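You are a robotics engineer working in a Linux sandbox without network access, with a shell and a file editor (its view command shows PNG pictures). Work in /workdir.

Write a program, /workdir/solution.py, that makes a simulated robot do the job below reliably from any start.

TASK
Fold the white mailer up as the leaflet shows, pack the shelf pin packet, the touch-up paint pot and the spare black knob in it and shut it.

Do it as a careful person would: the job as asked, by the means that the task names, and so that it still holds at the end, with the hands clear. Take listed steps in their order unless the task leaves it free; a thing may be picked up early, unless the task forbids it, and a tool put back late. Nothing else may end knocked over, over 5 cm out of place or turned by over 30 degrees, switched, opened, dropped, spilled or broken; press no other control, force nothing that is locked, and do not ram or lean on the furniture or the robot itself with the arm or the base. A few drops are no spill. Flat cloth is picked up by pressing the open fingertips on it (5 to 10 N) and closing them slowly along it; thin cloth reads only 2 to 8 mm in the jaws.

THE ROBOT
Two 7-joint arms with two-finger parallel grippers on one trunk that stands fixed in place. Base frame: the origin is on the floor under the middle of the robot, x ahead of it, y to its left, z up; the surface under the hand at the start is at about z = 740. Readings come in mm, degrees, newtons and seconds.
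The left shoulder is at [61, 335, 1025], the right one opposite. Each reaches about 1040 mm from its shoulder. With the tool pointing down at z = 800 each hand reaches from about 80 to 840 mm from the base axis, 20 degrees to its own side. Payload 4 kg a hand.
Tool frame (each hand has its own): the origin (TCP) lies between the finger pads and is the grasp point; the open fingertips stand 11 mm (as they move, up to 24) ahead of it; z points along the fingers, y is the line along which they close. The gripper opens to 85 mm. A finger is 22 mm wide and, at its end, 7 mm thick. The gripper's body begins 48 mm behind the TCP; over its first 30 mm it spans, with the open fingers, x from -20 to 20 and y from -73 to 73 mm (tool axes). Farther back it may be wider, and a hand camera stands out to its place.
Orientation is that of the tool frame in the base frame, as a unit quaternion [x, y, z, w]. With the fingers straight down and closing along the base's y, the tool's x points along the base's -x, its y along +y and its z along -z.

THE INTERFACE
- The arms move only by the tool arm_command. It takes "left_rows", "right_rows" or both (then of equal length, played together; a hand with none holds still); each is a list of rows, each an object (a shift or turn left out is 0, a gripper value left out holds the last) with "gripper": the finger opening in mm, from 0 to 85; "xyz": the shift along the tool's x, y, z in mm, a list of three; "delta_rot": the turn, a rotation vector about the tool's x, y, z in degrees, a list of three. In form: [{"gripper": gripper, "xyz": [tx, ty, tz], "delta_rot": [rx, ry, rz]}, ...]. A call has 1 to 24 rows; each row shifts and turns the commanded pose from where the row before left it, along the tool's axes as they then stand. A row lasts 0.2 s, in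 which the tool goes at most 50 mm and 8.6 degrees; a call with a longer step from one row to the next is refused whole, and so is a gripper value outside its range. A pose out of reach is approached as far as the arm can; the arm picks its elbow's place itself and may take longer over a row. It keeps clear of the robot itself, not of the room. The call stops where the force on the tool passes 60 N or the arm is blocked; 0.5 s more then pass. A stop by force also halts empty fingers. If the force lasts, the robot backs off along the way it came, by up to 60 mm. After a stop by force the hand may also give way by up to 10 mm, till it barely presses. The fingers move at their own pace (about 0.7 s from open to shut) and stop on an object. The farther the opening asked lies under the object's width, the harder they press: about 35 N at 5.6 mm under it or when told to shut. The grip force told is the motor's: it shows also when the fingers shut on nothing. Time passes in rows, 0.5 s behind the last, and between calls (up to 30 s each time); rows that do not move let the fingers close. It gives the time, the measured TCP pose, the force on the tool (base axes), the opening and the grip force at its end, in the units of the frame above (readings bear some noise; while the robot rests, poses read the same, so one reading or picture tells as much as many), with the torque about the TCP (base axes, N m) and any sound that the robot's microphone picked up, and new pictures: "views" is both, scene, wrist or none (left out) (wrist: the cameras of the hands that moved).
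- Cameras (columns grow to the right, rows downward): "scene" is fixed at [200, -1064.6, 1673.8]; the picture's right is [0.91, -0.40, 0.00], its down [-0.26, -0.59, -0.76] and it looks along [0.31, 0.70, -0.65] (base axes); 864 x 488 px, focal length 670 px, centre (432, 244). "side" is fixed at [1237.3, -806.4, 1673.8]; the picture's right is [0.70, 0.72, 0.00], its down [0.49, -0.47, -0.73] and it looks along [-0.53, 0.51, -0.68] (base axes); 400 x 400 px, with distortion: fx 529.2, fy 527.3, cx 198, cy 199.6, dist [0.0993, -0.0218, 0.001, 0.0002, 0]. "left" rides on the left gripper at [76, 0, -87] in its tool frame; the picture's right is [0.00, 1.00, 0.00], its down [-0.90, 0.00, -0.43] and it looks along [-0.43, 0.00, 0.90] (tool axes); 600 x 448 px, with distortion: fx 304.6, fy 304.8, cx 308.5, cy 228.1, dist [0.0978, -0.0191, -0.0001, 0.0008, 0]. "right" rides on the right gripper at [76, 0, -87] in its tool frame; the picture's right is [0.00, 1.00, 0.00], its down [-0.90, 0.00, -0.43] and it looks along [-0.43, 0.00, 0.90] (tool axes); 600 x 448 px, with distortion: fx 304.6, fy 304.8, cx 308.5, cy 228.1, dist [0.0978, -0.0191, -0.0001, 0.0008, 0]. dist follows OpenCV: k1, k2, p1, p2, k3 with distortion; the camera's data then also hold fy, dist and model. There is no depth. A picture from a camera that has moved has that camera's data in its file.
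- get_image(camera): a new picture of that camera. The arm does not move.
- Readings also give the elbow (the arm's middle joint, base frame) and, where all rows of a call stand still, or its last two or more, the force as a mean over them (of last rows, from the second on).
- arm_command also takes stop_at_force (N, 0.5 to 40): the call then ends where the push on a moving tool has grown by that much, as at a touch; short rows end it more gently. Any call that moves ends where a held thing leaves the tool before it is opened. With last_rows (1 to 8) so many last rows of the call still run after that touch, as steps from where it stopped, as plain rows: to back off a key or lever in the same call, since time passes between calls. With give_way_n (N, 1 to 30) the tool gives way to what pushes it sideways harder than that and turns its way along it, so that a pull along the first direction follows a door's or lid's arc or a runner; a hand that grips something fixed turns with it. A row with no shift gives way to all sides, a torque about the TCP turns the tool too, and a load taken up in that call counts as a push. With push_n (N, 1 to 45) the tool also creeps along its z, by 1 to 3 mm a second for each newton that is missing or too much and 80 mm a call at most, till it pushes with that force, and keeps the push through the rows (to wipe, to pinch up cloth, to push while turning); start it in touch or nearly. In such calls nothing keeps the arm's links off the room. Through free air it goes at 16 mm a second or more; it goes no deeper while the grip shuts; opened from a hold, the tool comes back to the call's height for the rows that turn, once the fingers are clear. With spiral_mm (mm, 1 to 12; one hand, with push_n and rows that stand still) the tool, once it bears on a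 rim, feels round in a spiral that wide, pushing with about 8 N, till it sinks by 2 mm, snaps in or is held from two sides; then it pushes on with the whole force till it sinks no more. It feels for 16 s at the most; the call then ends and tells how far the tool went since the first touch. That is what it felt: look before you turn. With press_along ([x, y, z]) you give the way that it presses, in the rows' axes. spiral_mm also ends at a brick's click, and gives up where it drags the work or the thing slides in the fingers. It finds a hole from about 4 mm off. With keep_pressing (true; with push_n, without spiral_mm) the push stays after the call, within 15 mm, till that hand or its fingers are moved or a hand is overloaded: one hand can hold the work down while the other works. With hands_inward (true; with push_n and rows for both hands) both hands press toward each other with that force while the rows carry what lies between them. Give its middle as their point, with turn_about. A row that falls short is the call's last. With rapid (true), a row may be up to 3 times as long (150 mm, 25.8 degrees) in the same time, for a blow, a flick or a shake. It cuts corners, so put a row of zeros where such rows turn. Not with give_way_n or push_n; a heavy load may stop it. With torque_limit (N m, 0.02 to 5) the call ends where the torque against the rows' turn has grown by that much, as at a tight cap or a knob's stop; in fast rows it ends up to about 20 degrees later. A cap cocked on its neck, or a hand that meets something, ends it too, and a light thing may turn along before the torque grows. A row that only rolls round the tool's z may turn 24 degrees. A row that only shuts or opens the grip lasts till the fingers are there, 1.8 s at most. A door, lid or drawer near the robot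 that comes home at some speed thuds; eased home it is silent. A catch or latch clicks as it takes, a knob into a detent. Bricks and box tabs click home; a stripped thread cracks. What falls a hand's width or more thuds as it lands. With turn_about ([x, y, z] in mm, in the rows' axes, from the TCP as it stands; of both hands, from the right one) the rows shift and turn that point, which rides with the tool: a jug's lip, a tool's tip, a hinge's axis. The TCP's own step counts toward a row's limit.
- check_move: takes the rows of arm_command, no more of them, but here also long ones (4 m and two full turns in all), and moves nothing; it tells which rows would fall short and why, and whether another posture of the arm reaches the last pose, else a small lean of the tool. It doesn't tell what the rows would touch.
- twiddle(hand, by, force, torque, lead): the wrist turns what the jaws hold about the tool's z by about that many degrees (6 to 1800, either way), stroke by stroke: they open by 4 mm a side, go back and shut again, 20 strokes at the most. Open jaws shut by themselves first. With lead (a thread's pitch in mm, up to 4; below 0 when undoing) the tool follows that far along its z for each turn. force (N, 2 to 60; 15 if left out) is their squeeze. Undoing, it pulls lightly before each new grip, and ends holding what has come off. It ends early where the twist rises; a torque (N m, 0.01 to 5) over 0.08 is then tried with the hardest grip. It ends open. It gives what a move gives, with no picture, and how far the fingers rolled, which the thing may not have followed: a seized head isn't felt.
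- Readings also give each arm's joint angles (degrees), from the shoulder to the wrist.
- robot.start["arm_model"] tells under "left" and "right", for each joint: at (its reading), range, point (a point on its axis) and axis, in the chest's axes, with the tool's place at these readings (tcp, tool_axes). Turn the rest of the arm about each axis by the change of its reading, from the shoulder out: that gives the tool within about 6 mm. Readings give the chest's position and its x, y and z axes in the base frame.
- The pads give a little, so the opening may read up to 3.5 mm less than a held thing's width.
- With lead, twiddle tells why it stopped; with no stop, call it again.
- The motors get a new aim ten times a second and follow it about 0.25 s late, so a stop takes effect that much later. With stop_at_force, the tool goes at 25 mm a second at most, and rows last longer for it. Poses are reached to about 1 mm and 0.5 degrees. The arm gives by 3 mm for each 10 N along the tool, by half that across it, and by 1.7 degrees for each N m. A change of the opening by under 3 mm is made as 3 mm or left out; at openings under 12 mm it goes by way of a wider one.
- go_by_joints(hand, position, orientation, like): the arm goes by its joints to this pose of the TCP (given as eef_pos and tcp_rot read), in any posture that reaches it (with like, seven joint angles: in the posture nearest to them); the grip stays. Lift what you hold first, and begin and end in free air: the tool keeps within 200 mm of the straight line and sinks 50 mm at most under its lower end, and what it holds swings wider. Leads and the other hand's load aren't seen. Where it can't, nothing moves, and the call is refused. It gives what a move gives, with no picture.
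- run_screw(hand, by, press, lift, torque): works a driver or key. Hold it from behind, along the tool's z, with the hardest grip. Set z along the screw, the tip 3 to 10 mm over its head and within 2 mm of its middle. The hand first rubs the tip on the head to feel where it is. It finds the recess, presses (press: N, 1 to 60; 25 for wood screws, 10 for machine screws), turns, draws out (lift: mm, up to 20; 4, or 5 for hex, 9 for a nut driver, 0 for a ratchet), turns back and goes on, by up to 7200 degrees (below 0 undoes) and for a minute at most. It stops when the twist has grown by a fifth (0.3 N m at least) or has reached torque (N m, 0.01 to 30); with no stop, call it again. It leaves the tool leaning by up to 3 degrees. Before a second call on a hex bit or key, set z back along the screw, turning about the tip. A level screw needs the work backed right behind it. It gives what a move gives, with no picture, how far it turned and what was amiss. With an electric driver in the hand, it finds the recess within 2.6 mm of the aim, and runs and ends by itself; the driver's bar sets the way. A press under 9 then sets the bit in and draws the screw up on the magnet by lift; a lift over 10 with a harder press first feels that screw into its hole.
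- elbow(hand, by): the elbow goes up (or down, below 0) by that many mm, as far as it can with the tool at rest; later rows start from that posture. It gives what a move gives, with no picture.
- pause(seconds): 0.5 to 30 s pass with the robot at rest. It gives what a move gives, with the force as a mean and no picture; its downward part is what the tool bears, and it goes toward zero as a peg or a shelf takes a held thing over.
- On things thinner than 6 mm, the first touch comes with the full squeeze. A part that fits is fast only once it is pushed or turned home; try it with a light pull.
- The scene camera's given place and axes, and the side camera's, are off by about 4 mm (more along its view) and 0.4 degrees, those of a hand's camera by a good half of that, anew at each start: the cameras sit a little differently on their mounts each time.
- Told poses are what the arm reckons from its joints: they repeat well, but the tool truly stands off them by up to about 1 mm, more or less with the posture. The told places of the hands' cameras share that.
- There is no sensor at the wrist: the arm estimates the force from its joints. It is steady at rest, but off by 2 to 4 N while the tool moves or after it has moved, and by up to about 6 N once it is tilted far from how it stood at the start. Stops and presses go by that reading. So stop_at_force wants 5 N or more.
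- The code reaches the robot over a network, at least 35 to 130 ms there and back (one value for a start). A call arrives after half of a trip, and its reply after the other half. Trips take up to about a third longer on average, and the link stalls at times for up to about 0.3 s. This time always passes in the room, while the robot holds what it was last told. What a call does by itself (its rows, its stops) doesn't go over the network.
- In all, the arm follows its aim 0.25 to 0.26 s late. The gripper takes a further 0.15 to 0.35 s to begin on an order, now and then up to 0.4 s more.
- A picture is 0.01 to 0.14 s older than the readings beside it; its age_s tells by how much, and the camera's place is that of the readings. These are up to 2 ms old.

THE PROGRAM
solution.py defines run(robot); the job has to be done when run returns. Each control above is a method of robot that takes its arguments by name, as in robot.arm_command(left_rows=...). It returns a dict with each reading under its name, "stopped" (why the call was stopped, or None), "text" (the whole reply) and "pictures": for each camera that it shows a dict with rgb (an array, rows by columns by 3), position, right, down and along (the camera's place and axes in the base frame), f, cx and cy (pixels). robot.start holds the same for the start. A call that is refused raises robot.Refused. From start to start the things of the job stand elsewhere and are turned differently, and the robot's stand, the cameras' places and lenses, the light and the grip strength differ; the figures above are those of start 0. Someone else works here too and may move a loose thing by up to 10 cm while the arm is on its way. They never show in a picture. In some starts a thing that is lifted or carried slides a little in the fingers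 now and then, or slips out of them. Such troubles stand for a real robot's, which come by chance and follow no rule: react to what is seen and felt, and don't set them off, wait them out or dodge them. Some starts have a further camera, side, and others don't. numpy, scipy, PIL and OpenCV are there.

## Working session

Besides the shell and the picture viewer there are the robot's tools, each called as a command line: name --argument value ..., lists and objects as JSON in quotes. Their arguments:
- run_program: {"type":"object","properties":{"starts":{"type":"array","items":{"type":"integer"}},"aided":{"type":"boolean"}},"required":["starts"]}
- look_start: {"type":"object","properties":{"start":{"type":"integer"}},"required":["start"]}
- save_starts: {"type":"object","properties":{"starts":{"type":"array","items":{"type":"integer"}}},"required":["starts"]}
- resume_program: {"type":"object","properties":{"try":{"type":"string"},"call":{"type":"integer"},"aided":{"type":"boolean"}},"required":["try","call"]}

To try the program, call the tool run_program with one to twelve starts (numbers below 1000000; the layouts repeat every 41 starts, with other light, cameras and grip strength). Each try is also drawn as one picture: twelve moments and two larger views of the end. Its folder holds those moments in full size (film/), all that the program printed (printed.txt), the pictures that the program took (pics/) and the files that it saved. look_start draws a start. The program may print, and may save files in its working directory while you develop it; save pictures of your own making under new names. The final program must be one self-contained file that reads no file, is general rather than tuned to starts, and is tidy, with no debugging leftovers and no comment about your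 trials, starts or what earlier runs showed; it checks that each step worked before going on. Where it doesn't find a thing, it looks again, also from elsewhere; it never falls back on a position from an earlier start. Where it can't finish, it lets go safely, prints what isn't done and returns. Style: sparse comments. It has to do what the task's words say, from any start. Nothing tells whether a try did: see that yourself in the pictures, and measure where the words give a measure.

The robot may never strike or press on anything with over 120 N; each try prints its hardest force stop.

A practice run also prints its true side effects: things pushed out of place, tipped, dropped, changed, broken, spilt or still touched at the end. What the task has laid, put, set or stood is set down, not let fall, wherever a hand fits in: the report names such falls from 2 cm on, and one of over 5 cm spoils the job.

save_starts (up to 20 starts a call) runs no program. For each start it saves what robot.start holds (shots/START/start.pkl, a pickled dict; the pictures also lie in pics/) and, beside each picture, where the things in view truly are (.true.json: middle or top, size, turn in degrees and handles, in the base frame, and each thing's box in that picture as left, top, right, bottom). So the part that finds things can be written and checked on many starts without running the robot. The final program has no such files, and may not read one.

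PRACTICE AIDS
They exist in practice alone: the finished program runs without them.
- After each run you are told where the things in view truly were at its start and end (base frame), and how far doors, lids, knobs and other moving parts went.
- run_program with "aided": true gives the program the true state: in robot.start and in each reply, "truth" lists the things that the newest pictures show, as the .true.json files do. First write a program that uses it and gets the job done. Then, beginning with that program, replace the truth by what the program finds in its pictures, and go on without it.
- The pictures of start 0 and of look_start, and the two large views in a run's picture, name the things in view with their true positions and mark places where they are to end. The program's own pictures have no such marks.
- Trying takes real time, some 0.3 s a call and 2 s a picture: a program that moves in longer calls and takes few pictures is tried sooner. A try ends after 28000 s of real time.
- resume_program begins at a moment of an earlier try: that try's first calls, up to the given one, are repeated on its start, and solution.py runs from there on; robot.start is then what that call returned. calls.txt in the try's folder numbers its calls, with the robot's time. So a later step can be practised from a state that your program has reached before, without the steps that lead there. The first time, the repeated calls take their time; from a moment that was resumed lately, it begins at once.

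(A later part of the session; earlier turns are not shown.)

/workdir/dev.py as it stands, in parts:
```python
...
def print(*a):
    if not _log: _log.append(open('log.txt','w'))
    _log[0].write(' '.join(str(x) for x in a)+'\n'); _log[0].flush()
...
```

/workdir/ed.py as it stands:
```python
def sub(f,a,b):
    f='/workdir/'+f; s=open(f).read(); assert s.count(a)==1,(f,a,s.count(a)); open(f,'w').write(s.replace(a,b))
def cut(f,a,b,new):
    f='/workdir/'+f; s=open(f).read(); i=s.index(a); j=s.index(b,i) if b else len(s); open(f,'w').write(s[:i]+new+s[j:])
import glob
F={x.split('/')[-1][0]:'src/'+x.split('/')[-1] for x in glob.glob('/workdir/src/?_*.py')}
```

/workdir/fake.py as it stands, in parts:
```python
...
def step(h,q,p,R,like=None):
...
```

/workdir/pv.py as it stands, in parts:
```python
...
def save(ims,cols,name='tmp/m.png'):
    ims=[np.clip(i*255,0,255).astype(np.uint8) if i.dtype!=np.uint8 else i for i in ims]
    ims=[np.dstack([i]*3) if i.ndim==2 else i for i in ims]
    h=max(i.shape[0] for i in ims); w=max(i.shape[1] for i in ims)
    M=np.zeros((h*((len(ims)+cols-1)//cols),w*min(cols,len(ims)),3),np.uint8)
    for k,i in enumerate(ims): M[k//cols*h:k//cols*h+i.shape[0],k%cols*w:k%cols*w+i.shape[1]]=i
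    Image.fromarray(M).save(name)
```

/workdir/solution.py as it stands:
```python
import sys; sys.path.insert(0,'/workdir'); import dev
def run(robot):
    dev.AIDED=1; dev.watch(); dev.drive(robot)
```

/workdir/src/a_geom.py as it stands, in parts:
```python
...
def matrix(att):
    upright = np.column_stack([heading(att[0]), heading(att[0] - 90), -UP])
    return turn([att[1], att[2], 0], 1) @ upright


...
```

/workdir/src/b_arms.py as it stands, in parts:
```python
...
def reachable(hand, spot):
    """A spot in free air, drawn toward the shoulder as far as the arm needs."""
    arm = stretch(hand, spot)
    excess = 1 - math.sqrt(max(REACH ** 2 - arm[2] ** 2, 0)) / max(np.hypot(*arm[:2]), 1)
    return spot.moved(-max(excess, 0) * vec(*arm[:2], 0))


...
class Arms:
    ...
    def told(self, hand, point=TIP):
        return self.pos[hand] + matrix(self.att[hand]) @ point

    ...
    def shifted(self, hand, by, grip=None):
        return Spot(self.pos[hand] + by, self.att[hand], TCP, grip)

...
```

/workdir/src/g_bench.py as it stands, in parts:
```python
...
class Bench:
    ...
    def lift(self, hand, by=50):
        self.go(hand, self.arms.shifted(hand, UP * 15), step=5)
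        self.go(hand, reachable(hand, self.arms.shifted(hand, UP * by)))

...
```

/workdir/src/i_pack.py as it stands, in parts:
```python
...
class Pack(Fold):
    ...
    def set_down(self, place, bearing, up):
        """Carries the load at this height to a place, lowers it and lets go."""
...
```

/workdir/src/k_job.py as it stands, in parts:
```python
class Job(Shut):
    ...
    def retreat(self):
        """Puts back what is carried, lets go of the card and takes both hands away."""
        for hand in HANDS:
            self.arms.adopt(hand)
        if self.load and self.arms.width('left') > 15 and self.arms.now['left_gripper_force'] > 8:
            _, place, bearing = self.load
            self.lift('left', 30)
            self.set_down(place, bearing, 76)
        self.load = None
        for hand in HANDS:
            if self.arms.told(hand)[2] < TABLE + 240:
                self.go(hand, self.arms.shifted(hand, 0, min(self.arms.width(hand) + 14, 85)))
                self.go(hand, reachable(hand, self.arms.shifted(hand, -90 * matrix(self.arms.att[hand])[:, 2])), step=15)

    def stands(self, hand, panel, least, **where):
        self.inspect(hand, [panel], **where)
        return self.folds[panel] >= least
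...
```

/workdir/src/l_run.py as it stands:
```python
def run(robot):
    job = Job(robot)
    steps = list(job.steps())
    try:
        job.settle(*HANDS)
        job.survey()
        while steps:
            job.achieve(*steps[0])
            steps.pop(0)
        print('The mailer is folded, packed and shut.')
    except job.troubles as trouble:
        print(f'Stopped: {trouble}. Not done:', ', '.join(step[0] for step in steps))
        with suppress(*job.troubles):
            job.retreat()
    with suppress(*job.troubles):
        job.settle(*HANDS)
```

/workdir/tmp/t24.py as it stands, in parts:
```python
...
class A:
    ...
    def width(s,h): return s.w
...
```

run_program --starts '[30,1,2,3,4,6,7,9,10,15,22]' --aided true

```text
start 30: the program ran to its end; ended at 1130 s after 464 calls; force stops 0; side effects: none; picture: runs/116_start30/film.png
truly, at the start (base frame, mm): white mailer middle [572.0, -114.0, 741.0], turned -72.0 degrees; shelf pin packet middle [595.0, 147.0, 750.0], turned 168.0 degrees; white mailer inside top [576.0, -113.0, 743.0], turned -72.0 degrees; touch-up paint pot middle [428.0, 121.0, 755.0], turned 80.0 degrees; spare black knob middle [788.0, 84.0, 752.0], turned 23.0 degrees; white mailer right front ear middle [525.0, -245.0, 741.0], turned to -0.0 degrees (shut 90.0, open 0.0); white mailer front wall middle [491.0, -140.0, 741.0], turned to 0.0 degrees (shut 90.0, open 0.0); white mailer right outer wall middle [608.0, -226.0, 741.0], turned to -0.0 degrees (shut 90.0, open 0.0); white mailer right wall top middle [618.0, -258.0, 741.0], turned to 0.0 degrees (shut 90.0, open 0.0); white mailer right inner wall middle [628.0, -288.0, 741.0], turned to 0.0 degrees (shut 90.0, open 0.0); white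 mailer left inner wall middle [516.0, 60.0, 741.0], turned to 0.0 degrees (shut 90.0, open 0.0); white mailer left front ear middle [458.0, -35.0, 741.0], turned to -0.0 degrees (shut 90.0, open 0.0); white mailer right back ear middle [686.0, -193.0, 741.0], turned to 0.0 degrees (shut 90.0, open 0.0); white mailer left wall top middle [526.0, 30.0, 741.0], turned to 0.0 degrees (shut 90.0, open 0.0); white mailer back wall middle [654.0, -88.0, 741.0], turned to -0.0 degrees (shut 90.0, open 0.0); white mailer left outer wall middle [536.0, -2.0, 741.0], turned to -0.0 degrees (shut 90.0, open 0.0)
truly, at the end (base frame, mm): white mailer middle [506.0, -58.0, 741.0], turned 180.0 degrees; shelf pin packet middle [502.0, -82.0, 753.0], turned 180.0 degrees; white mailer inside top [506.0, -62.0, 743.0], turned 180.0 degrees; touch-up paint pot middle [532.0, -36.0, 758.0], turned 80.0 degrees; spare black knob middle [477.0, -38.0, 755.0], turned -48.0 degrees; green cloth middle [576.0, -549.0, 741.0], its own corners [[415.0, -739.0, 741.0], [720.0, -738.0, 741.0], [726.0, -373.0, 741.0], [421.0, -374.0, 741.0]], 100% lying open; filler tub middle [505.0, -797.0, 761.0], turned -90.0 degrees; stain bottle middle [593.0, -797.0, 773.0], turned -90.0 degrees; roller sleeve middle [675.0, -797.0, 778.0], turned 90.0 degrees
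truly, parts that move: white mailer right front ear turns from 90 (shut) to 0 (open) degrees: -0 at the start, -43.4 to 157.7 on the way, 89.5 at the end; white mailer front wall turns from 90 (shut) to 0 (open) degrees: 0 at the start, 0 to 150.6 on the way, 89.5 at the end; white mailer right outer wall turns from 90 (shut) to 0 (open) degrees: -0 at the start, -0.2 to 90.5 on the way, 89.5 at the end; white mailer right wall top turns from 90 (shut) to 0 (open) degrees: 0 at the start, -0.1 to 99.2 on the way, 91.2 at the end; white mailer right inner wall turns from 90 (shut) to 0 (open) degrees: 0 at the start, 0 to 109.2 on the way, 88.1 at the end; white mailer left inner wall turns from 90 (shut) to 0 (open) degrees: 0 at the start, 0 to 108.8 on the way, 88.7 at the end; white mailer left front ear turns from 90 (shut) to 0 (open) degrees: -0 at the start, -43.4 to 157 on the way, 89.5 at the end; white mailer right back ear turns from 90 (shut) to 0 (open) degrees: 0 at the start, -41.6 to 161.2 on the way, 89.5 at the end

start 1: the program ran to its end; ended at 1131 s after 467 calls; force stops 0; side effects: none; picture: runs/116_start1/film.png
truly, at the start (base frame, mm): white mailer middle [550.0, -132.0, 742.0], turned 165.0 degrees; shelf pin packet middle [486.0, 66.0, 750.0], turned 3.0 degrees; white mailer inside top [549.0, -136.0, 743.0], turned 165.0 degrees; touch-up paint pot middle [388.0, 43.0, 755.0], turned 112.0 degrees; spare black knob middle [555.0, 51.0, 752.0], turned -81.0 degrees; white mailer lid middle [506.0, -297.0, 742.0], turned to 0.3 degrees (shut 90.0, open 0.0); white mailer right lid wing middle [410.0, -272.0, 742.0], turned to -0.0 degrees (shut 90.0, open 0.0); white mailer back wall middle [528.0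, -215.0, 742.0], turned to 0.1 degrees (shut 90.0, open 0.0); white mailer right back ear middle [422.0, -186.0, 742.0], turned to -0.0 degrees (shut 90.0, open 0.0); white mailer tuck flap middle [485.0, -375.0, 743.0], turned to 0.1 degrees (shut 90.0, open 0.0); white mailer right front ear middle [465.0, -22.0, 742.0], turned to 0.0 degrees (shut 90.0, open 0.0); white mailer left lid wing middle [601.0, -323.0, 742.0], turned to -0.0 degrees (shut 90.0, open 0.0); white mailer left back ear middle [634.0, -242.0, 742.0], turned to -0.0 degrees (shut 90.0, open 0.0); white mailer right outer wall middle [436.0, -102.0, 742.0], turned to -0.0 degrees (shut 90.0, open 0.0); white mailer right wall top middle [404.0, -93.0, 742.0], turned to 0.0 degrees (shut 90.0, open 0.0); white mailer right inner wall middle [373.0, -85.0, 742.0], turned to 0.0 degrees (shut 90.0, open 0.0)
truly, at the end (base frame, mm): white mailer middle [470.0, -74.0, 741.0], turned 180.0 degrees; shelf pin packet middle [466.0, -96.0, 753.0], turned 90.0 degrees; white mailer inside top [470.0, -78.0, 743.0], turned 180.0 degrees; touch-up paint pot middle [495.0, -53.0, 758.0], turned 112.0 degrees; spare black knob middle [443.0, -52.0, 755.0], turned -81.0 degrees; green cloth middle [526.0, -599.0, 741.0], its own corners [[365.0, -789.0, 741.0], [670.0, -787.0, 741.0], [676.0, -422.0, 741.0], [372.0, -424.0, 741.0]], 100% lying open
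truly, parts that move: white mailer lid turns from 90 (shut) to 0 (open) degrees: 0.3 at the start, -4.5 to 91.5 on the way, 91.5 at the end; white mailer right lid wing turns from 90 (shut) to 0 (open) degrees: -0 at the start, -15.6 to 161 on the way, 94.7 at the end; white mailer back wall turns from 90 (shut) to 0 (open) degrees: 0.1 at the start, -0.1 to 152.7 on the way, 91 at the end; white mailer right back ear turns from 90 (shut) to 0 (open) degrees: -0 at the start, -46.7 to 163.1 on the way, 89.5 at the end; white mailer tuck flap turns from 90 (shut) to 0 (open) degrees: 0.1 at the start, -0.2 to 113.5 on the way, 88.1 at the end; white mailer right front ear turns from 90 (shut) to 0 (open) degrees: 0 at the start, -40.5 to 156.8 on the way, 89.5 at the end; white mailer left lid wing turns from 90 (shut) to 0 (open) degrees: -0 at the start, -15.5 to 158.7 on the way, 93.5 at the end; white mailer left back ear turns from 90 (shut) to 0 (open) degrees: -0 at the start, -46.7 to 159.7 on the way, 89.5 at the end

start 2: the program ran to its end; ended at 1012 s after 407 calls; force stops 0; side effects: none; picture: runs/116_start2/film.png
truly, at the start (base frame, mm): white mailer middle [562.0, -134.0, 741.0], turned -174.0 degrees; shelf pin packet middle [538.0, 90.0, 750.0], turned -59.0 degrees; white mailer inside top [562.0, -138.0, 743.0], turned -174.0 degrees; touch-up paint pot middle [400.0, 88.0, 755.0], turned 150.0 degrees; spare black knob middle [443.0, 25.0, 752.0], turned -95.0 degrees; white mailer right back ear middle [462.0, -230.0, 741.0], turned to 0.0 degrees (shut 90.0, open 0.0); white mailer back wall middle [571.0, -220.0, 741.0], turned to -0.0 degrees (shut 90.0, open 0.0); white mailer right lid wing middle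 [483.0, -315.0, 741.0], turned to 0.0 degrees (shut 90.0, open 0.0); white mailer right outer wall middle [445.0, -147.0, 741.0], turned to -0.0 degrees (shut 90.0, open 0.0); white mailer right wall top middle [412.0, -150.0, 741.0], turned to 0.0 degrees (shut 90.0, open 0.0); white mailer lid middle [581.0, -303.0, 741.0], turned to -0.0 degrees (shut 90.0, open 0.0); white mailer right inner wall middle [380.0, -154.0, 741.0], turned to 0.0 degrees (shut 90.0, open 0.0); white mailer right front ear middle [444.0, -62.0, 741.0], turned to -0.0 degrees (shut 90.0, open 0.0); white mailer tuck flap middle [589.0, -384.0, 741.0], turned to -0.0 degrees (shut 90.0, open 0.0); white mailer left back ear middle [680.0, -206.0, 741.0], turned to 0.0 degrees (shut 90.0, open 0.0); white mailer front wall middle [553.0, -49.0, 741.0], turned to 0.0 degrees (shut 90.0, open 0.0)
truly, at the end (base frame, mm): white mailer middle [475.0, -76.0, 741.0], turned -180.0 degrees; shelf pin packet middle [472.0, -102.0, 753.0], turned -91.0 degrees; white mailer inside top [475.0, -80.0, 743.0], turned -180.0 degrees; touch-up paint pot middle [500.0, -56.0, 758.0], turned 152.0 degrees; spare black knob middle [447.0, -54.0, 755.0], turned -96.0 degrees; green cloth middle [526.0, -649.0, 741.0], its own corners [[365.0, -839.0, 741.0], [670.0, -837.0, 741.0], [677.0, -472.0, 741.0], [371.0, -474.0, 741.0]], 100% lying open
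truly, parts that move: white mailer right back ear turns from 90 (shut) to 0 (open) degrees: 0 at the start, -28.1 to 166.3 on the way, 89.5 at the end; white mailer back wall turns from 90 (shut) to 0 (open) degrees: -0 at the start, -0 to 148.2 on the way, 90.9 at the end; white mailer right lid wing turns from 90 (shut) to 0 (open) degrees: 0 at the start, -15.6 to 165.8 on the way, 98.2 at the end; white mailer right outer wall turns from 90 (shut) to 0 (open) degrees: -0 at the start, -2 to 90.5 on the way, 89.5 at the end; white mailer right wall top turns from 90 (shut) to 0 (open) degrees: 0 at the start, -0.9 to 99 on the way, 91 at the end; white mailer lid turns from 90 (shut) to 0 (open) degrees: -0 at the start, -4.4 to 91.5 on the way, 91.5 at the end; white mailer right inner wall turns from 90 (shut) to 0 (open) degrees: 0 at the start, 0 to 109 on the way, 88.3 at the end; white mailer right front ear turns from 90 (shut) to 0 (open) degrees: -0 at the start, -38.6 to 156 on the way, 89.5 at the end

start 3: the program ran to its end; ended at 1141 s after 466 calls; force stops 0; side effects: none; picture: runs/116_start3/film.png
truly, at the start (base frame, mm): white mailer middle [547.0, -239.0, 742.0], turned -148.0 degrees; shelf pin packet middle [611.0, 51.0, 750.0], turned 30.0 degrees; white mailer inside top [549.0, -243.0, 743.0], turned -148.0 degrees; touch-up paint pot middle [421.0, 49.0, 755.0], turned -105.0 degrees; spare black knob middle [428.0, -17.0, 752.0], turned -32.0 degrees; white mailer right back ear middle [498.0, -369.0, 742.0], turned to -0.0 degrees (shut 90.0, open 0.0); white mailer right lid wing middle [553.0, -437.0, 743.0], turned to 0.2 degrees (shut 90.0, open 0.0); white mailer right wall top middle [418.0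, -318.0, 742.0], turned to 0.0 degrees (shut 90.0, open 0.0); white mailer right outer wall middle [446.0, -301.0, 742.0], turned to -0.0 degrees (shut 90.0, open 0.0); white mailer right inner wall middle [391.0, -335.0, 742.0], turned to 0.0 degrees (shut 90.0, open 0.0); white mailer back wall middle [592.0, -313.0, 742.0], turned to 0.4 degrees (shut 90.0, open 0.0); white mailer lid middle [636.0, -385.0, 743.0], turned to 0.4 degrees (shut 90.0, open 0.0); white mailer right front ear middle [409.0, -225.0, 742.0], turned to -0.0 degrees (shut 90.0, open 0.0); white mailer tuck flap middle [678.0, -453.0, 744.0], turned to 0.0 degrees (shut 90.0, open 0.0); white mailer front wall middle [502.0, -166.0, 742.0], turned to 0.0 degrees (shut 90.0, open 0.0); white mailer left lid wing middle [721.0, -334.0, 743.0], turned to -0.0 degrees (shut 90.0, open 0.0)
truly, at the end (base frame, mm): white mailer middle [472.0, -74.0, 741.0], turned 180.0 degrees; shelf pin packet middle [468.0, -100.0, 753.0], turned -1.0 degrees; white mailer inside top [472.0, -78.0, 743.0], turned 180.0 degrees; touch-up paint pot middle [500.0, -55.0, 758.0], turned -105.0 degrees; spare black knob middle [445.0, -53.0, 755.0], turned -32.0 degrees; green cloth middle [526.0, -649.0, 741.0], its own corners [[365.0, -839.0, 741.0], [670.0, -838.0, 741.0], [676.0, -472.0, 741.0], [371.0, -474.0, 741.0]], 100% lying open
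truly, parts that move: white mailer right back ear turns from 90 (shut) to 0 (open) degrees: -0 at the start, -46 to 162.9 on the way, 89.5 at the end; white mailer right lid wing turns from 90 (shut) to 0 (open) degrees: 0.2 at the start, -15.4 to 163.2 on the way, 96.6 at the end; white mailer right wall top turns from 90 (shut) to 0 (open) degrees: 0 at the start, -0.3 to 99 on the way, 82.9 at the end; white mailer right outer wall turns from 90 (shut) to 0 (open) degrees: -0 at the start, -0.3 to 90.5 on the way, 89.6 at the end; white mailer right inner wall turns from 90 (shut) to 0 (open) degrees: 0 at the start, 0 to 109.5 on the way, 96.3 at the end; white mailer back wall turns from 90 (shut) to 0 (open) degrees: 0.4 at the start, -0.1 to 152.5 on the way, 91 at the end; white mailer lid turns from 90 (shut) to 0 (open) degrees: 0.4 at the start, -4.3 to 91.5 on the way, 91.4 at the end; white mailer right front ear turns from 90 (shut) to 0 (open) degrees: -0 at the start, -29.2 to 156.4 on the way, 89.5 at the end

start 4: the program ran to its end; ended at 1119 s after 476 calls; force stops 0; side effects: none; picture: runs/116_start4/film.png
truly, at the start (base frame, mm): white mailer middle [540.0, -238.0, 741.0], turned -75.0 degrees; shelf pin packet middle [557.0, 98.0, 750.0], turned 0.0 degrees; white mailer inside top [543.0, -237.0, 743.0], turned -75.0 degrees; touch-up paint pot middle [454.0, 49.0, 755.0], turned 115.0 degrees; spare black knob middle [519.0, 27.0, 752.0], turned -64.0 degrees; white mailer right front ear middle [487.0, -367.0, 741.0], turned to -0.0 degrees (shut 90.0, open 0.0); white mailer front wall middle [457.0, -261.0, 741.0], turned to 0.0 degrees (shut 90.0, open 0.0); white mailer right outer wall middle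 [571.0, -352.0, 741.0], turned to -0.0 degrees (shut 90.0, open 0.0); white mailer left inner wall middle [491.0, -62.0, 741.0], turned to 0.0 degrees (shut 90.0, open 0.0); white mailer right wall top middle [579.0, -384.0, 741.0], turned to 0.0 degrees (shut 90.0, open 0.0); white mailer right inner wall middle [588.0, -415.0, 741.0], turned to 0.0 degrees (shut 90.0, open 0.0); white mailer left wall top middle [500.0, -93.0, 741.0], turned to 0.0 degrees (shut 90.0, open 0.0); white mailer left back ear middle [592.0, -110.0, 741.0], turned to 0.0 degrees (shut 90.0, open 0.0); white mailer right back ear middle [650.0, -322.0, 741.0], turned to 0.0 degrees (shut 90.0, open 0.0); white mailer left outer wall middle [508.0, -124.0, 741.0], turned to -0.0 degrees (shut 90.0, open 0.0); white mailer left front ear middle [429.0, -155.0, 741.0], turned to -0.0 degrees (shut 90.0, open 0.0)
truly, at the end (base frame, mm): white mailer middle [504.0, -61.0, 741.0], turned 180.0 degrees; shelf pin packet middle [504.0, -87.0, 753.0], turned -1.0 degrees; white mailer inside top [504.0, -65.0, 743.0], turned 180.0 degrees; touch-up paint pot middle [528.0, -41.0, 758.0], turned 111.0 degrees; spare black knob middle [476.0, -42.0, 755.0], turned -64.0 degrees; green cloth middle [576.0, -649.0, 741.0], its own corners [[415.0, -839.0, 741.0], [720.0, -838.0, 741.0], [726.0, -473.0, 741.0], [421.0, -474.0, 741.0]], 100% lying open
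truly, parts that move: white mailer right front ear turns from 90 (shut) to 0 (open) degrees: -0 at the start, -28 to 161.5 on the way, 89.5 at the end; white mailer front wall turns from 90 (shut) to 0 (open) degrees: 0 at the start, 0 to 147 on the way, 89.4 at the end; white mailer right outer wall turns from 90 (shut) to 0 (open) degrees: -0 at the start, -1.4 to 90.6 on the way, 89.5 at the end; white mailer left inner wall turns from 90 (shut) to 0 (open) degrees: 0 at the start, 0 to 109.3 on the way, 88 at the end; white mailer right wall top turns from 90 (shut) to 0 (open) degrees: 0 at the start, -0.5 to 98.8 on the way, 91.7 at the end; white mailer right inner wall turns from 90 (shut) to 0 (open) degrees: 0 at the start, -0.1 to 108.6 on the way, 87.6 at the end; white mailer left wall top turns from 90 (shut) to 0 (open) degrees: 0 at the start, 0 to 98.4 on the way, 91.3 at the end; white mailer left back ear turns from 90 (shut) to 0 (open) degrees: 0 at the start, -45.1 to 156.1 on the way, 89.5 at the end

start 6: the program ran to its end; ended at 1178 s after 493 calls; force stops 0; side effects: none; picture: runs/116_start6/film.png
truly, at the start (base frame, mm): white mailer middle [552.0, -84.0, 741.0], turned 173.0 degrees; shelf pin packet middle [526.0, 176.0, 750.0], turned -22.0 degrees; white mailer inside top [551.0, -88.0, 743.0], turned 173.0 degrees; touch-up paint pot middle [442.0, 155.0, 755.0], turned -156.0 degrees; spare black knob middle [522.0, 96.0, 752.0], turned -137.0 degrees; white mailer back wall middle [541.0, -170.0, 742.0], turned to 0.2 degrees (shut 90.0, open 0.0); white mailer lid middle [531.0, -254.0, 742.0], turned to 0.3 degrees (shut 90.0, open 0.0); white mailer right back ear middle [433.0, -155.0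, 742.0], turned to -0.0 degrees (shut 90.0, open 0.0); white mailer right lid wing middle [433.0, -243.0, 742.0], turned to -0.0 degrees (shut 90.0, open 0.0); white mailer right outer wall middle [435.0, -70.0, 742.0], turned to 0.0 degrees (shut 90.0, open 0.0); white mailer left back ear middle [651.0, -182.0, 742.0], turned to -0.0 degrees (shut 90.0, open 0.0); white mailer left lid wing middle [629.0, -266.0, 742.0], turned to -0.0 degrees (shut 90.0, open 0.0); white mailer tuck flap middle [521.0, -334.0, 743.0], turned to 0.1 degrees (shut 90.0, open 0.0); white mailer right wall top middle [402.0, -66.0, 742.0], turned to -0.0 degrees (shut 90.0, open 0.0); white mailer left outer wall middle [669.0, -99.0, 741.0], turned to -0.0 degrees (shut 90.0, open 0.0); white mailer right inner wall middle [370.0, -62.0, 742.0], turned to -0.0 degrees (shut 90.0, open 0.0)
truly, at the end (base frame, mm): white mailer middle [470.0, -76.0, 741.0], turned 180.0 degrees; shelf pin packet middle [468.0, -102.0, 753.0], turned 0.0 degrees; white mailer inside top [470.0, -80.0, 743.0], turned 180.0 degrees; touch-up paint pot middle [494.0, -56.0, 758.0], turned -156.0 degrees; spare black knob middle [440.0, -58.0, 757.0], turned -178.0 degrees; green cloth middle [526.0, -549.0, 741.0], its own corners [[365.0, -739.0, 741.0], [670.0, -737.0, 741.0], [677.0, -372.0, 741.0], [371.0, -374.0, 741.0]], 100% lying open; stain bottle middle [543.0, -797.0, 773.0], turned -90.0 degrees; roller sleeve middle [625.0, -797.0, 778.0], turned 90.0 degrees; filler tub middle [455.0, -797.0, 761.0], turned -90.0 degrees
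truly, parts that move: white mailer back wall turns from 90 (shut) to 0 (open) degrees: 0.2 at the start, -0.1 to 151.7 on the way, 90.9 at the end; white mailer lid turns from 90 (shut) to 0 (open) degrees: 0.3 at the start, -5.1 to 91.5 on the way, 91.5 at the end; white mailer right back ear turns from 90 (shut) to 0 (open) degrees: -0 at the start, -43.1 to 161.1 on the way, 89.5 at the end; white mailer right lid wing turns from 90 (shut) to 0 (open) degrees: -0 at the start, -15.7 to 162.4 on the way, 96 at the end; white mailer right outer wall turns from 90 (shut) to 0 (open) degrees: 0 at the start, -2.2 to 90.6 on the way, 89.5 at the end; white mailer left back ear turns from 90 (shut) to 0 (open) degrees: -0 at the start, -22.4 to 152.4 on the way, 89.5 at the end; white mailer left lid wing turns from 90 (shut) to 0 (open) degrees: -0 at the start, -16 to 153.4 on the way, 90.2 at the end; white mailer tuck flap turns from 90 (shut) to 0 (open) degrees: 0.1 at the start, -1.7 to 106.5 on the way, 88 at the end

start 7: the program ran to its end; ended at 1068 s after 444 calls; force stops 0; side effects: none; picture: runs/116_start7/film.png
truly, at the start (base frame, mm): white mailer middle [517.0, -157.0, 741.0], turned -66.0 degrees; shelf pin packet middle [599.0, 99.0, 750.0], turned -136.0 degrees; white mailer inside top [521.0, -156.0, 743.0], turned -66.0 degrees; touch-up paint pot middle [482.0, 98.0, 755.0], turned -117.0 degrees; spare black knob middle [714.0, 56.0, 752.0], turned -31.0 degrees; white mailer right wall top middle [578.0, -295.0, 741.0], turned to 0.0 degrees (shut 90.0, open 0.0); white mailer right inner wall middle [591.0, -325.0, 741.0], turned to 0.0 degrees (shut 90.0, open 0.0); white mailer right outer wall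 middle [565.0, -265.0, 741.0], turned to -0.0 degrees (shut 90.0, open 0.0); white mailer right front ear middle [484.0, -292.0, 741.0], turned to -0.0 degrees (shut 90.0, open 0.0); white mailer right back ear middle [639.0, -224.0, 741.0], turned to 0.0 degrees (shut 90.0, open 0.0); white mailer front wall middle [439.0, -192.0, 741.0], turned to 0.0 degrees (shut 90.0, open 0.0); white mailer left inner wall middle [444.0, 10.0, 741.0], turned to 0.0 degrees (shut 90.0, open 0.0); white mailer left back ear middle [551.0, -23.0, 741.0], turned to 0.0 degrees (shut 90.0, open 0.0); white mailer left wall top middle [457.0, -19.0, 741.0], turned to 0.0 degrees (shut 90.0, open 0.0); white mailer back wall middle [596.0, -123.0, 741.0], turned to -0.0 degrees (shut 90.0, open 0.0); white mailer left lid wing middle [635.0, 2.0, 741.0], turned to 0.0 degrees (shut 90.0, open 0.0)
truly, at the end (base frame, mm): white mailer middle [506.0, -57.0, 741.0], turned 180.0 degrees; shelf pin packet middle [504.0, -85.0, 753.0], turned 180.0 degrees; white mailer inside top [506.0, -61.0, 743.0], turned 180.0 degrees; touch-up paint pot middle [533.0, -38.0, 758.0], turned -118.0 degrees; spare black knob middle [481.0, -39.0, 755.0], turned -62.0 degrees; green cloth middle [576.0, -649.0, 741.0], its own corners [[415.0, -839.0, 741.0], [720.0, -837.0, 741.0], [727.0, -472.0, 741.0], [421.0, -474.0, 741.0]], 100% lying open
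truly, parts that move: white mailer right wall top turns from 90 (shut) to 0 (open) degrees: 0 at the start, 0 to 99 on the way, 90.5 at the end; white mailer right inner wall turns from 90 (shut) to 0 (open) degrees: 0 at the start, 0 to 109.5 on the way, 88.8 at the end; white mailer right outer wall turns from 90 (shut) to 0 (open) degrees: -0 at the start, -0.3 to 90.6 on the way, 89.5 at the end; white mailer right front ear turns from 90 (shut) to 0 (open) degrees: -0 at the start, -42.9 to 158.6 on the way, 89.5 at the end; white mailer right back ear turns from 90 (shut) to 0 (open) degrees: 0 at the start, -52.4 to 162.2 on the way, 89.5 at the end; white mailer front wall turns from 90 (shut) to 0 (open) degrees: 0 at the start, 0 to 150.4 on the way, 89.4 at the end; white mailer left inner wall turns from 90 (shut) to 0 (open) degrees: 0 at the start, 0 to 109 on the way, 89 at the end; white mailer left back ear turns from 90 (shut) to 0 (open) degrees: 0 at the start, -52.4 to 158.5 on the way, 89.5 at the end

start 9: the program ran to its end; ended at 1093 s after 441 calls; force stops 0; side effects: none; picture: runs/116_start9/film.png
truly, at the start (base frame, mm): white mailer middle [491.0, -149.0, 741.0], turned -42.0 degrees; shelf pin packet middle [715.0, 117.0, 750.0], turned 156.0 degrees; white mailer inside top [494.0, -146.0, 743.0], turned -42.0 degrees; touch-up paint pot middle [397.0, 147.0, 755.0], turned -122.0 degrees; spare black knob middle [460.0, 99.0, 752.0], turned 7.0 degrees; white mailer front wall middle [433.0, -212.0, 741.0], turned to 0.0 degrees (shut 90.0, open 0.0); white mailer left lid wing middle [534.0, 44.0, 741.0], turned to 0.0 degrees (shut 90.0, open 0.0); white mailer left front ear middle [353.0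, -137.0, 741.0], turned to -0.0 degrees (shut 90.0, open 0.0); white mailer right front ear middle [515.0, -286.0, 741.0], turned to -0.0 degrees (shut 90.0, open 0.0); white mailer left outer wall middle [404.0, -69.0, 741.0], turned to -0.0 degrees (shut 90.0, open 0.0); white mailer left back ear middle [467.0, -13.0, 741.0], turned to 0.0 degrees (shut 90.0, open 0.0); white mailer left wall top middle [380.0, -47.0, 741.0], turned to -0.0 degrees (shut 90.0, open 0.0); white mailer tuck flap middle [661.0, 36.0, 741.0], turned to -0.0 degrees (shut 90.0, open 0.0); white mailer right outer wall middle [578.0, -229.0, 741.0], turned to -0.0 degrees (shut 90.0, open 0.0); white mailer back wall middle [549.0, -86.0, 741.0], turned to -0.0 degrees (shut 90.0, open 0.0); white mailer left inner wall middle [356.0, -25.0, 741.0], turned to 0.0 degrees (shut 90.0, open 0.0)
truly, at the end (base frame, mm): white mailer middle [471.0, -76.0, 741.0], turned -180.0 degrees; shelf pin packet middle [469.0, -105.0, 753.0], turned 90.0 degrees; white mailer inside top [471.0, -80.0, 743.0], turned -180.0 degrees; touch-up paint pot middle [494.0, -58.0, 758.0], turned -122.0 degrees; spare black knob middle [441.0, -56.0, 755.0], turned 8.0 degrees; green cloth middle [526.0, -599.0, 741.0], its own corners [[365.0, -789.0, 741.0], [670.0, -787.0, 741.0], [677.0, -422.0, 741.0], [371.0, -424.0, 741.0]], 100% lying open
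truly, parts that move: white mailer front wall turns from 90 (shut) to 0 (open) degrees: 0 at the start, 0 to 150.6 on the way, 89.4 at the end; white mailer left lid wing turns from 90 (shut) to 0 (open) degrees: 0 at the start, -15.2 to 156.9 on the way, 92.1 at the end; white mailer left front ear turns from 90 (shut) to 0 (open) degrees: -0 at the start, -43.4 to 158.8 on the way, 89.5 at the end; white mailer right front ear turns from 90 (shut) to 0 (open) degrees: -0 at the start, -43.4 to 164.4 on the way, 89.6 at the end; white mailer left outer wall turns from 90 (shut) to 0 (open) degrees: -0 at the start, -0 to 90.6 on the way, 89.5 at the end; white mailer left back ear turns from 90 (shut) to 0 (open) degrees: 0 at the start, -48.3 to 158.5 on the way, 89.5 at the end; white mailer left wall top turns from 90 (shut) to 0 (open) degrees: -0 at the start, -0 to 98.3 on the way, 90.2 at the end; white mailer tuck flap turns from 90 (shut) to 0 (open) degrees: -0 at the start, -0.3 to 112.7 on the way, 88.1 at the end

start 10: the program ran to its end; ended at 1115 s after 460 calls; force stops 0; side effects: none; picture: runs/116_start10/film.png
truly, at the start (base frame, mm): white mailer middle [553.0, -133.0, 741.0], turned -87.0 degrees; shelf pin packet middle [664.0, 83.0, 750.0], turned -127.0 degrees; white mailer inside top [557.0, -133.0, 743.0], turned -87.0 degrees; touch-up paint pot middle [491.0, 134.0, 755.0], turned 175.0 degrees; spare black knob middle [757.0, 144.0, 752.0], turned 74.0 degrees; white mailer left inner wall middle [544.0, 49.0, 741.0], turned to 0.0 degrees (shut 90.0, open 0.0); white mailer front wall middle [468.0, -138.0, 741.0], turned to 0.0 degrees (shut 90.0, open 0.0); white mailer left wall top middle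 [545.0, 17.0, 741.0], turned to 0.0 degrees (shut 90.0, open 0.0); white mailer right front ear middle [474.0, -248.0, 741.0], turned to -0.0 degrees (shut 90.0, open 0.0); white mailer left front ear middle [463.0, -28.0, 741.0], turned to -0.0 degrees (shut 90.0, open 0.0); white mailer left outer wall middle [547.0, -16.0, 741.0], turned to -0.0 degrees (shut 90.0, open 0.0); white mailer right outer wall middle [559.0, -251.0, 741.0], turned to -0.0 degrees (shut 90.0, open 0.0); white mailer right wall top middle [561.0, -284.0, 741.0], turned to 0.0 degrees (shut 90.0, open 0.0); white mailer left back ear middle [632.0, -19.0, 741.0], turned to 0.0 degrees (shut 90.0, open 0.0); white mailer back wall middle [639.0, -129.0, 741.0], turned to -0.0 degrees (shut 90.0, open 0.0); white mailer right inner wall middle [563.0, -316.0, 741.0], turned to 0.0 degrees (shut 90.0, open 0.0)
truly, at the end (base frame, mm): white mailer middle [556.0, -3.0, 741.0], turned 180.0 degrees; shelf pin packet middle [553.0, -27.0, 753.0], turned -91.0 degrees; white mailer inside top [556.0, -7.0, 743.0], turned 180.0 degrees; touch-up paint pot middle [581.0, 18.0, 758.0], turned 173.0 degrees; spare black knob middle [527.0, 21.0, 755.0], turned -61.0 degrees; green cloth middle [626.0, -599.0, 741.0], its own corners [[465.0, -789.0, 741.0], [770.0, -788.0, 741.0], [776.0, -423.0, 741.0], [471.0, -424.0, 741.0]], 100% lying open
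truly, parts that move: white mailer left inner wall turns from 90 (shut) to 0 (open) degrees: 0 at the start, 0 to 109.2 on the way, 89.3 at the end; white mailer front wall turns from 90 (shut) to 0 (open) degrees: 0 at the start, 0 to 149.3 on the way, 89.5 at the end; white mailer left wall top turns from 90 (shut) to 0 (open) degrees: 0 at the start, 0 to 98.5 on the way, 90 at the end; white mailer right front ear turns from 90 (shut) to 0 (open) degrees: -0 at the start, -38.2 to 156.6 on the way, 89.5 at the end; white mailer left front ear turns from 90 (shut) to 0 (open) degrees: -0 at the start, -38.2 to 160.9 on the way, 89.5 at the end; white mailer left outer wall turns from 90 (shut) to 0 (open) degrees: -0 at the start, -0 to 90.6 on the way, 89.5 at the end; white mailer right outer wall turns from 90 (shut) to 0 (open) degrees: -0 at the start, -0.4 to 90.5 on the way, 89.5 at the end; white mailer right wall top turns from 90 (shut) to 0 (open) degrees: 0 at the start, 0 to 99 on the way, 92.2 at the end

start 15: the program ran to its end; ended at 1124 s after 467 calls; force stops 0; side effects: none; picture: runs/116_start15/film.png
truly, at the start (base frame, mm): white mailer middle [604.0, -167.0, 741.0], turned -22.0 degrees; shelf pin packet middle [481.0, 112.0, 750.0], turned 40.0 degrees; white mailer inside top [605.0, -163.0, 743.0], turned -22.0 degrees; touch-up paint pot middle [748.0, 147.0, 755.0], turned 157.0 degrees; spare black knob middle [582.0, 145.0, 752.0], turned 88.0 degrees; white mailer left front ear middle [470.0, -203.0, 741.0], turned to -0.0 degrees (shut 90.0, open 0.0); white mailer left outer wall middle [495.0, -122.0, 741.0], turned to -0.0 degrees (shut 90.0, open 0.0); white mailer front wall middle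 [571.0, -246.0, 741.0], turned to 0.0 degrees (shut 90.0, open 0.0); white mailer left wall top middle [464.0, -109.0, 741.0], turned to -0.0 degrees (shut 90.0, open 0.0); white mailer left inner wall middle [434.0, -97.0, 741.0], turned to -0.0 degrees (shut 90.0, open 0.0); white mailer left back ear middle [534.0, -47.0, 741.0], turned to 0.0 degrees (shut 90.0, open 0.0); white mailer back wall middle [636.0, -87.0, 741.0], turned to -0.0 degrees (shut 90.0, open 0.0); white mailer right front ear middle [673.0, -287.0, 741.0], turned to -0.0 degrees (shut 90.0, open 0.0); white mailer right outer wall middle [713.0, -212.0, 741.0], turned to -0.0 degrees (shut 90.0, open 0.0); white mailer left lid wing middle [578.0, 29.0, 741.0], turned to 0.0 degrees (shut 90.0, open 0.0); white mailer right back ear middle [737.0, -131.0, 741.0], turned to 0.0 degrees (shut 90.0, open 0.0)
truly, at the end (base frame, mm): white mailer middle [555.0, -2.0, 741.0], turned -180.0 degrees; shelf pin packet middle [555.0, -27.0, 753.0], turned 1.0 degrees; white mailer inside top [555.0, -6.0, 743.0], turned -180.0 degrees; touch-up paint pot middle [582.0, 21.0, 758.0], turned 7.0 degrees; spare black knob middle [527.0, 18.0, 755.0], turned 88.0 degrees; green cloth middle [626.0, -599.0, 741.0], its own corners [[465.0, -789.0, 741.0], [770.0, -788.0, 741.0], [776.0, -423.0, 741.0], [471.0, -424.0, 741.0]], 100% lying open
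truly, parts that move: white mailer left front ear turns from 90 (shut) to 0 (open) degrees: -0 at the start, -41.3 to 157.7 on the way, 89.5 at the end; white mailer left outer wall turns from 90 (shut) to 0 (open) degrees: -0 at the start, -0 to 90.6 on the way, 89.5 at the end; white mailer front wall turns from 90 (shut) to 0 (open) degrees: 0 at the start, 0 to 150 on the way, 89.3 at the end; white mailer left wall top turns from 90 (shut) to 0 (open) degrees: -0 at the start, -0.1 to 98 on the way, 92.1 at the end; white mailer left inner wall turns from 90 (shut) to 0 (open) degrees: -0 at the start, -0 to 99.4 on the way, 87.2 at the end; white mailer left back ear turns from 90 (shut) to 0 (open) degrees: 0 at the start, -49.4 to 158.6 on the way, 89.5 at the end; white mailer back wall turns from 90 (shut) to 0 (open) degrees: -0 at the start, -0.2 to 153.4 on the way, 91 at the end; white mailer right front ear turns from 90 (shut) to 0 (open) degrees: -0 at the start, -41.3 to 160 on the way, 89.5 at the end

start 22: the program ran to its end; ended at 1102 s after 441 calls; force stops 0; side effects: none; picture: runs/116_start22/film.png
truly, at the start (base frame, mm): white mailer middle [536.0, -253.0, 741.0], turned 42.0 degrees; shelf pin packet middle [567.0, 62.0, 750.0], turned 27.0 degrees; white mailer inside top [533.0, -250.0, 743.0], turned 42.0 degrees; touch-up paint pot middle [443.0, 77.0, 755.0], turned -66.0 degrees; spare black knob middle [685.0, -21.0, 752.0], turned 101.0 degrees; white mailer left front ear middle [510.0, -390.0, 741.0], turned to -0.0 degrees (shut 90.0, open 0.0); white mailer left outer wall middle [447.0, -332.0, 741.0], turned to -0.0 degrees (shut 90.0, open 0.0); white mailer left wall top middle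 [423.0, -353.0, 741.0], turned to 0.0 degrees (shut 90.0, open 0.0); white mailer front wall middle [593.0, -318.0, 741.0], turned to 0.0 degrees (shut 90.0, open 0.0); white mailer left inner wall middle [399.0, -375.0, 741.0], turned to 0.0 degrees (shut 90.0, open 0.0); white mailer left back ear middle [397.0, -263.0, 741.0], turned to 0.0 degrees (shut 90.0, open 0.0); white mailer right lid wing middle [496.0, -60.0, 741.0], turned to 0.0 degrees (shut 90.0, open 0.0); white mailer right front ear middle [674.0, -244.0, 741.0], turned to -0.0 degrees (shut 90.0, open 0.0); white mailer back wall middle [479.0, -189.0, 741.0], turned to -0.0 degrees (shut 90.0, open 0.0); green cloth middle [526.0, -649.0, 741.0], its own corners [[365.0, -839.0, 741.0], [670.0, -837.0, 741.0], [677.0, -472.0, 741.0], [371.0, -474.0, 741.0]], 100% lying open; white mailer tuck flap middle [369.0, -65.0, 741.0], turned to -0.0 degrees (shut 90.0, open 0.0)
truly, at the end (base frame, mm): white mailer middle [462.0, -75.0, 741.0], turned 180.0 degrees; shelf pin packet middle [459.0, -100.0, 753.0], turned -1.0 degrees; white mailer inside top [462.0, -79.0, 743.0], turned 180.0 degrees; touch-up paint pot middle [489.0, -55.0, 758.0], turned -66.0 degrees; spare black knob middle [436.0, -55.0, 755.0], turned 99.0 degrees; green cloth middle [526.0, -649.0, 741.0], its own corners [[365.0, -839.0, 741.0], [670.0, -837.0, 741.0], [677.0, -472.0, 741.0], [371.0, -474.0, 741.0]], 100% lying open
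truly, parts that move: white mailer left front ear turns from 90 (shut) to 0 (open) degrees: -0 at the start, -42.1 to 158.4 on the way, 89.5 at the end; white mailer left outer wall turns from 90 (shut) to 0 (open) degrees: -0 at the start, -0.1 to 90.6 on the way, 89.5 at the end; white mailer left wall top turns from 90 (shut) to 0 (open) degrees: 0 at the start, 0 to 98.6 on the way, 91.7 at the end; white mailer front wall turns from 90 (shut) to 0 (open) degrees: 0 at the start, 0 to 150.2 on the way, 89.4 at the end; white mailer left inner wall turns from 90 (shut) to 0 (open) degrees: 0 at the start, 0 to 110.4 on the way, 87.6 at the end; white mailer left back ear turns from 90 (shut) to 0 (open) degrees: 0 at the start, -53.5 to 159.2 on the way, 89.5 at the end; white mailer right lid wing turns from 90 (shut) to 0 (open) degrees: 0 at the start, -15.3 to 159.4 on the way, 94.1 at the end; white mailer right front ear turns from 90 (shut) to 0 (open) degrees: -0 at the start, -42.1 to 155.7 on the way, 89.5 at the end
```

```bash
cd /workdir && ./S 116
```

```text
== 116_start1 drags 2 changed [0, 2914, 1847, 1242]
   J#23 look/travel right [ 381. -307. 1060.] [ 30.  10. -17.] [-109   23 -124  112   16   63   10]
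   note #271 side/lock_wall ['heard: click, click', 'stopped in row 10 (left hand): left tool']
DONE 465
END t+=84 i+=95 w+=95
== 116_start2 drags 0 changed [0, 2813, 1736, 1118]
DONE 405
END w+=98
== 116_start3 drags 4 changed [0, 2781, 1726, 1187]
DONE 464
END t+=83 i+=96 w+=97
== 116_start4 drags 3 changed [0, 2905, 0, 1764, 1120]
While trying to pack the paint pot: the paint pot is not between the fingers
   MOVED paint pot 65 [484.5 105. ]
DONE 474
END w+=96
== 116_start6 drags 2 changed [0, 3125, 1846, 0, 1444]
While trying to pack the black knob: stopped in row 11 (left hand): the held thing left the tool; the commanded pose is now the measured one
   MOVED black knob 43 [536.5  55.5]
DONE 491
END w+=96
== 116_start7 drags 2 changed [0, 3077, 1826, 1055]
   lag #394 stow/set_down left [ 3.3 -2.2  7.9] 1 [  35   55  -17   73    7   45 -139]
DONE 442
END w+=98
== 116_start9 drags 3 changed [0, 2758, 1787, 1320]
   note #243 side/lock_wall ['heard: click, click', 'stopped in row 1 (left hand): left tool']
DONE 439
END w+=98
== 116_start10 drags 2 changed [0, 0, 3007, 1947, 1350]
While trying to pack the shelf pin packet: the shelf pin packet is not between the fingers
   MOVED shelf pin packet 51 [631.  44.]
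DONE 458
END w+=96 w-=96
== 116_start15 drags 4 changed [0, 2776, 2004, 1154]
   J#24 look/travel right [ 381. -307. 1060.] [ 30.  10. -17.] [-109   23 -125  112   16   62   10]
DONE 465
END
== 116_start22 drags 3 changed [0, 2894, 1749, 1048]
DONE 439
END
== 116_start30 drags 3 changed [0, 2991, 1929, 0, 1188]
While trying to pack the black knob: the black knob is not between the fingers
   MOVED black knob 53 [812. 131.]
DONE 462
END
```

```bash
cd /workdir && grep -H "While trying to pack" runs/*/log.txt | cut -c6-150; grep -n -B3 -A6 "While trying to pack" runs/116_start6/log.txt | cut -c1-200
```

```text
085_start1/log.txt:While trying to pack the paint pot: the paint pot is not between the fingers
085_start1/log.txt:While trying to pack the black knob: stopped in row 5 (left hand): the held thing left the tool; the commanded pose is now the
113_start21/log.txt:While trying to pack the paint pot: stopped in row 7 (left hand): the held thing left the tool; the commanded pose is now the
114_start19/log.txt:While trying to pack the shelf pin packet: stopped in row 5 (left hand): the held thing left the tool; the commanded pose is 
116_start10/log.txt:While trying to pack the shelf pin packet: the shelf pin packet is not between the fingers
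116_start30/log.txt:While trying to pack the black knob: the black knob is not between the fingers
116_start4/log.txt:While trying to pack the paint pot: the paint pot is not between the fingers
116_start6/log.txt:While trying to pack the black knob: stopped in row 11 (left hand): the held thing left the tool; the commanded pose is now th
21-    changed 3125
22-#382 look_inside 470,-168,180 q0.99 | err [-1.  -1.6 -0.2] 
23-    changed 1846
24:While trying to pack the black knob: stopped in row 11 (left hand): the held thing left the tool; the commanded pose is now the measured one
25-#404 look_inside 470,-167,180 q0.99 | err [-1.1 -1.3 -0.2] 
26-    changed 0
27-   MOVED black knob 43 [536.5  55.5]
28-#453 look_inside 470,-168,180 q1.00 | err [-1.2 -1.7 -0.1] 
29-    changed 1444
30-#489 stands 468,-76,180 q0.96 lid=90 | err [-1.8 -0.  -0.4] bw=91 lid=92
```

```bash
cd /workdir && python - <<'E'
from PIL import Image
im=Image.open('runs/115_start30/pics/027_scene.png').crop((550,35,864,420)); im=im.resize((im.width*3,im.height*3),Image.LANCZOS).rotate(38,expand=True,fillcolor=(80,80,80)); im.thumbnail((1200,1200)); im.save('tmp/m.png')
E
ls tmp/*.png | head -30
```

```text
tmp/like_380_left.png
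tmp/like_408_left.png
tmp/like_414_left.png
tmp/m.png
tmp/m2.png
```

View /workdir/tmp/m.png

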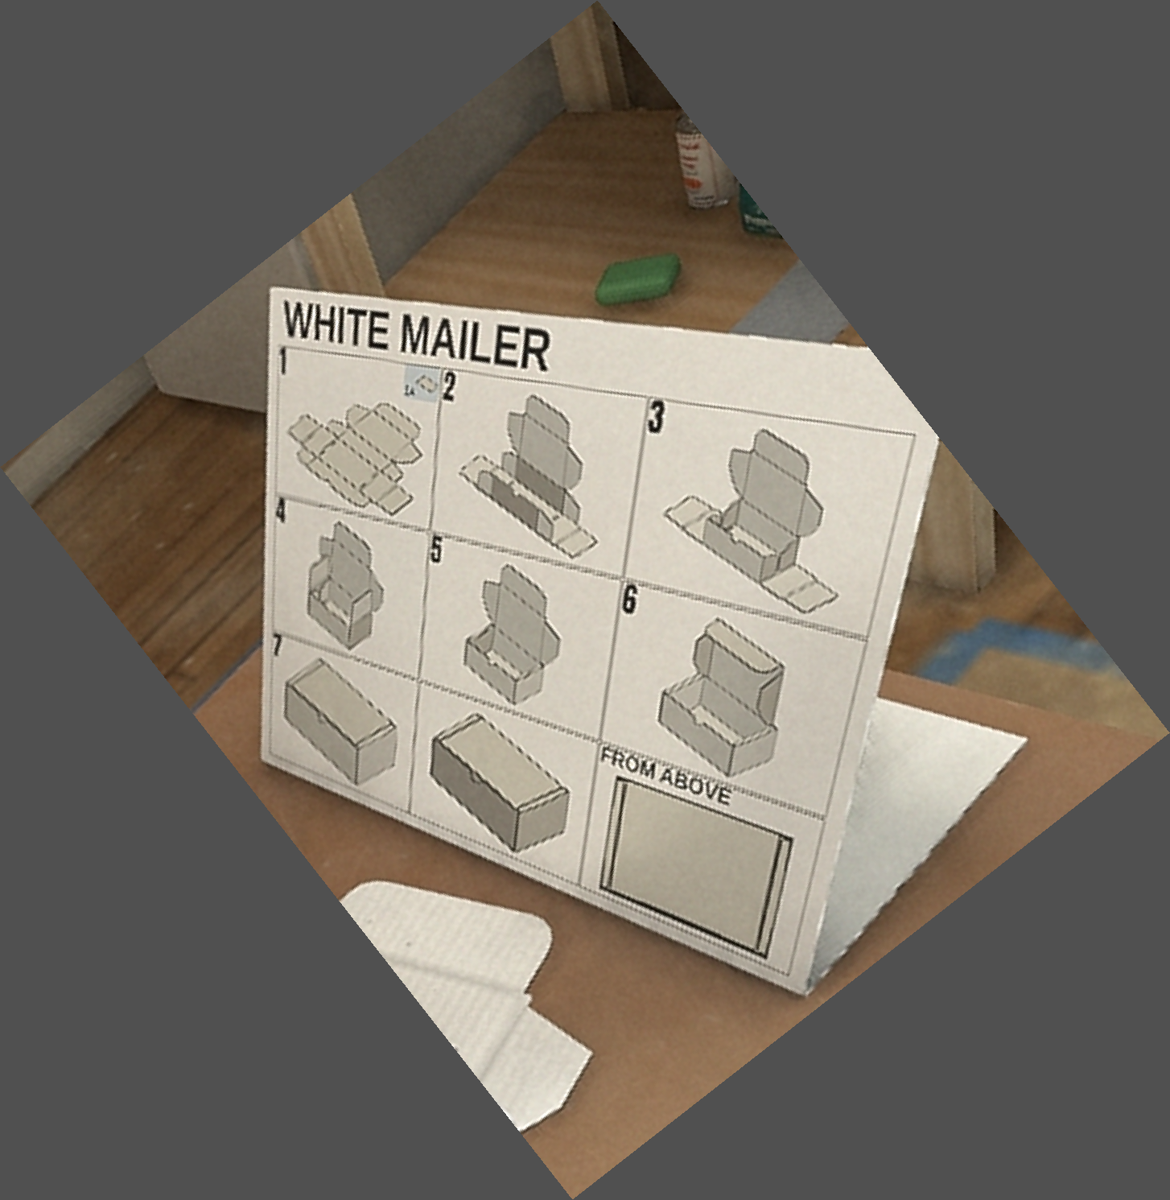

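```bash
cd /workdir && ./R - <<'E'
from ed import *
sub(F['k'],"""            _, place, bearing = self.load
            self.lift('left', 30)
            self.set_down(place, bearing, 76)
        self.load = None
        for hand in HANDS:
            if self.arms.told(hand)[2] < TABLE + 240:
                self.go(hand, self.arms.shifted(hand, 0, min(self.arms.width(hand) + 14, 85)))
                self.go(hand, reachable(hand, self.arms.shifted(hand, -90 * matrix(self.arms.att[hand])[:, 2])), step=15)
""","""            _, place, bearing = self.load
            with suppress(*self.troubles):
                self.lift('left', 30)
                self.set_down(place, bearing, 76)
        self.load = None
        for hand in HANDS:
            if self.arms.told(hand)[2] < TABLE + 240:
                with suppress(*self.troubles):
                    self.go(hand, self.arms.shifted(hand, 0, min(self.arms.width(hand) + 14, 85)))
                    self.go(hand, reachable(hand, self.arms.shifted(hand, -90 * matrix(self.arms.att[hand])[:, 2])), step=15)
""")
sub(F['l'],"""    except job.troubles as trouble:
        print(f'Stopped: {trouble}. Not done:', ', '.join(step[0] for step in steps))
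        with suppress(*job.troubles):
            job.retreat()
""","""    except Exception as trouble:
        print(f'Stopped: {trouble}. Not done:', ', '.join(step[0] for step in steps))
        job.retreat()
""")
E
./B; awk 'length>130' solution.py | cut -c1-60 | wc -l; grep -n "#" solution.py | cut -c1-170
```

```text
1588 solution.py
5
229:                # Card that was only being pushed counted as held: go on, with the other hand's press restored.
295:            # The cloth's hem and checks would pass for card.
459:        # An upright outer face is lit by the table, and takes on its colour.
928:        # A panel that is pressed while it lies on the cloth takes the cloth along.
931:            # The card slips under the fingers, so they go farther than it has to.
936:            # Leaning back adds reach, but close to the robot it would straighten the wrist.
1028:        # The card would slip off the finger if let go, so the holder slides to the base in touch with it.
1050:        # Two fingertips on the flat side wall keep the mailer from turning, clear of the lid's way.
1193:            # The tabs ride up over the base, so the fingers rise with them as they close.
1197:                # The inner finger keeps the tabs over their slots and strokes them down.
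1203:        # Turned across the wall, the fingertips cannot miss its inner half or get astride it.
1274:# How each thing is held: the hand's lean, the height of the hold and its depth on the pads.
1276:# Places in the box that the hand can reach between the lid's wings.
```

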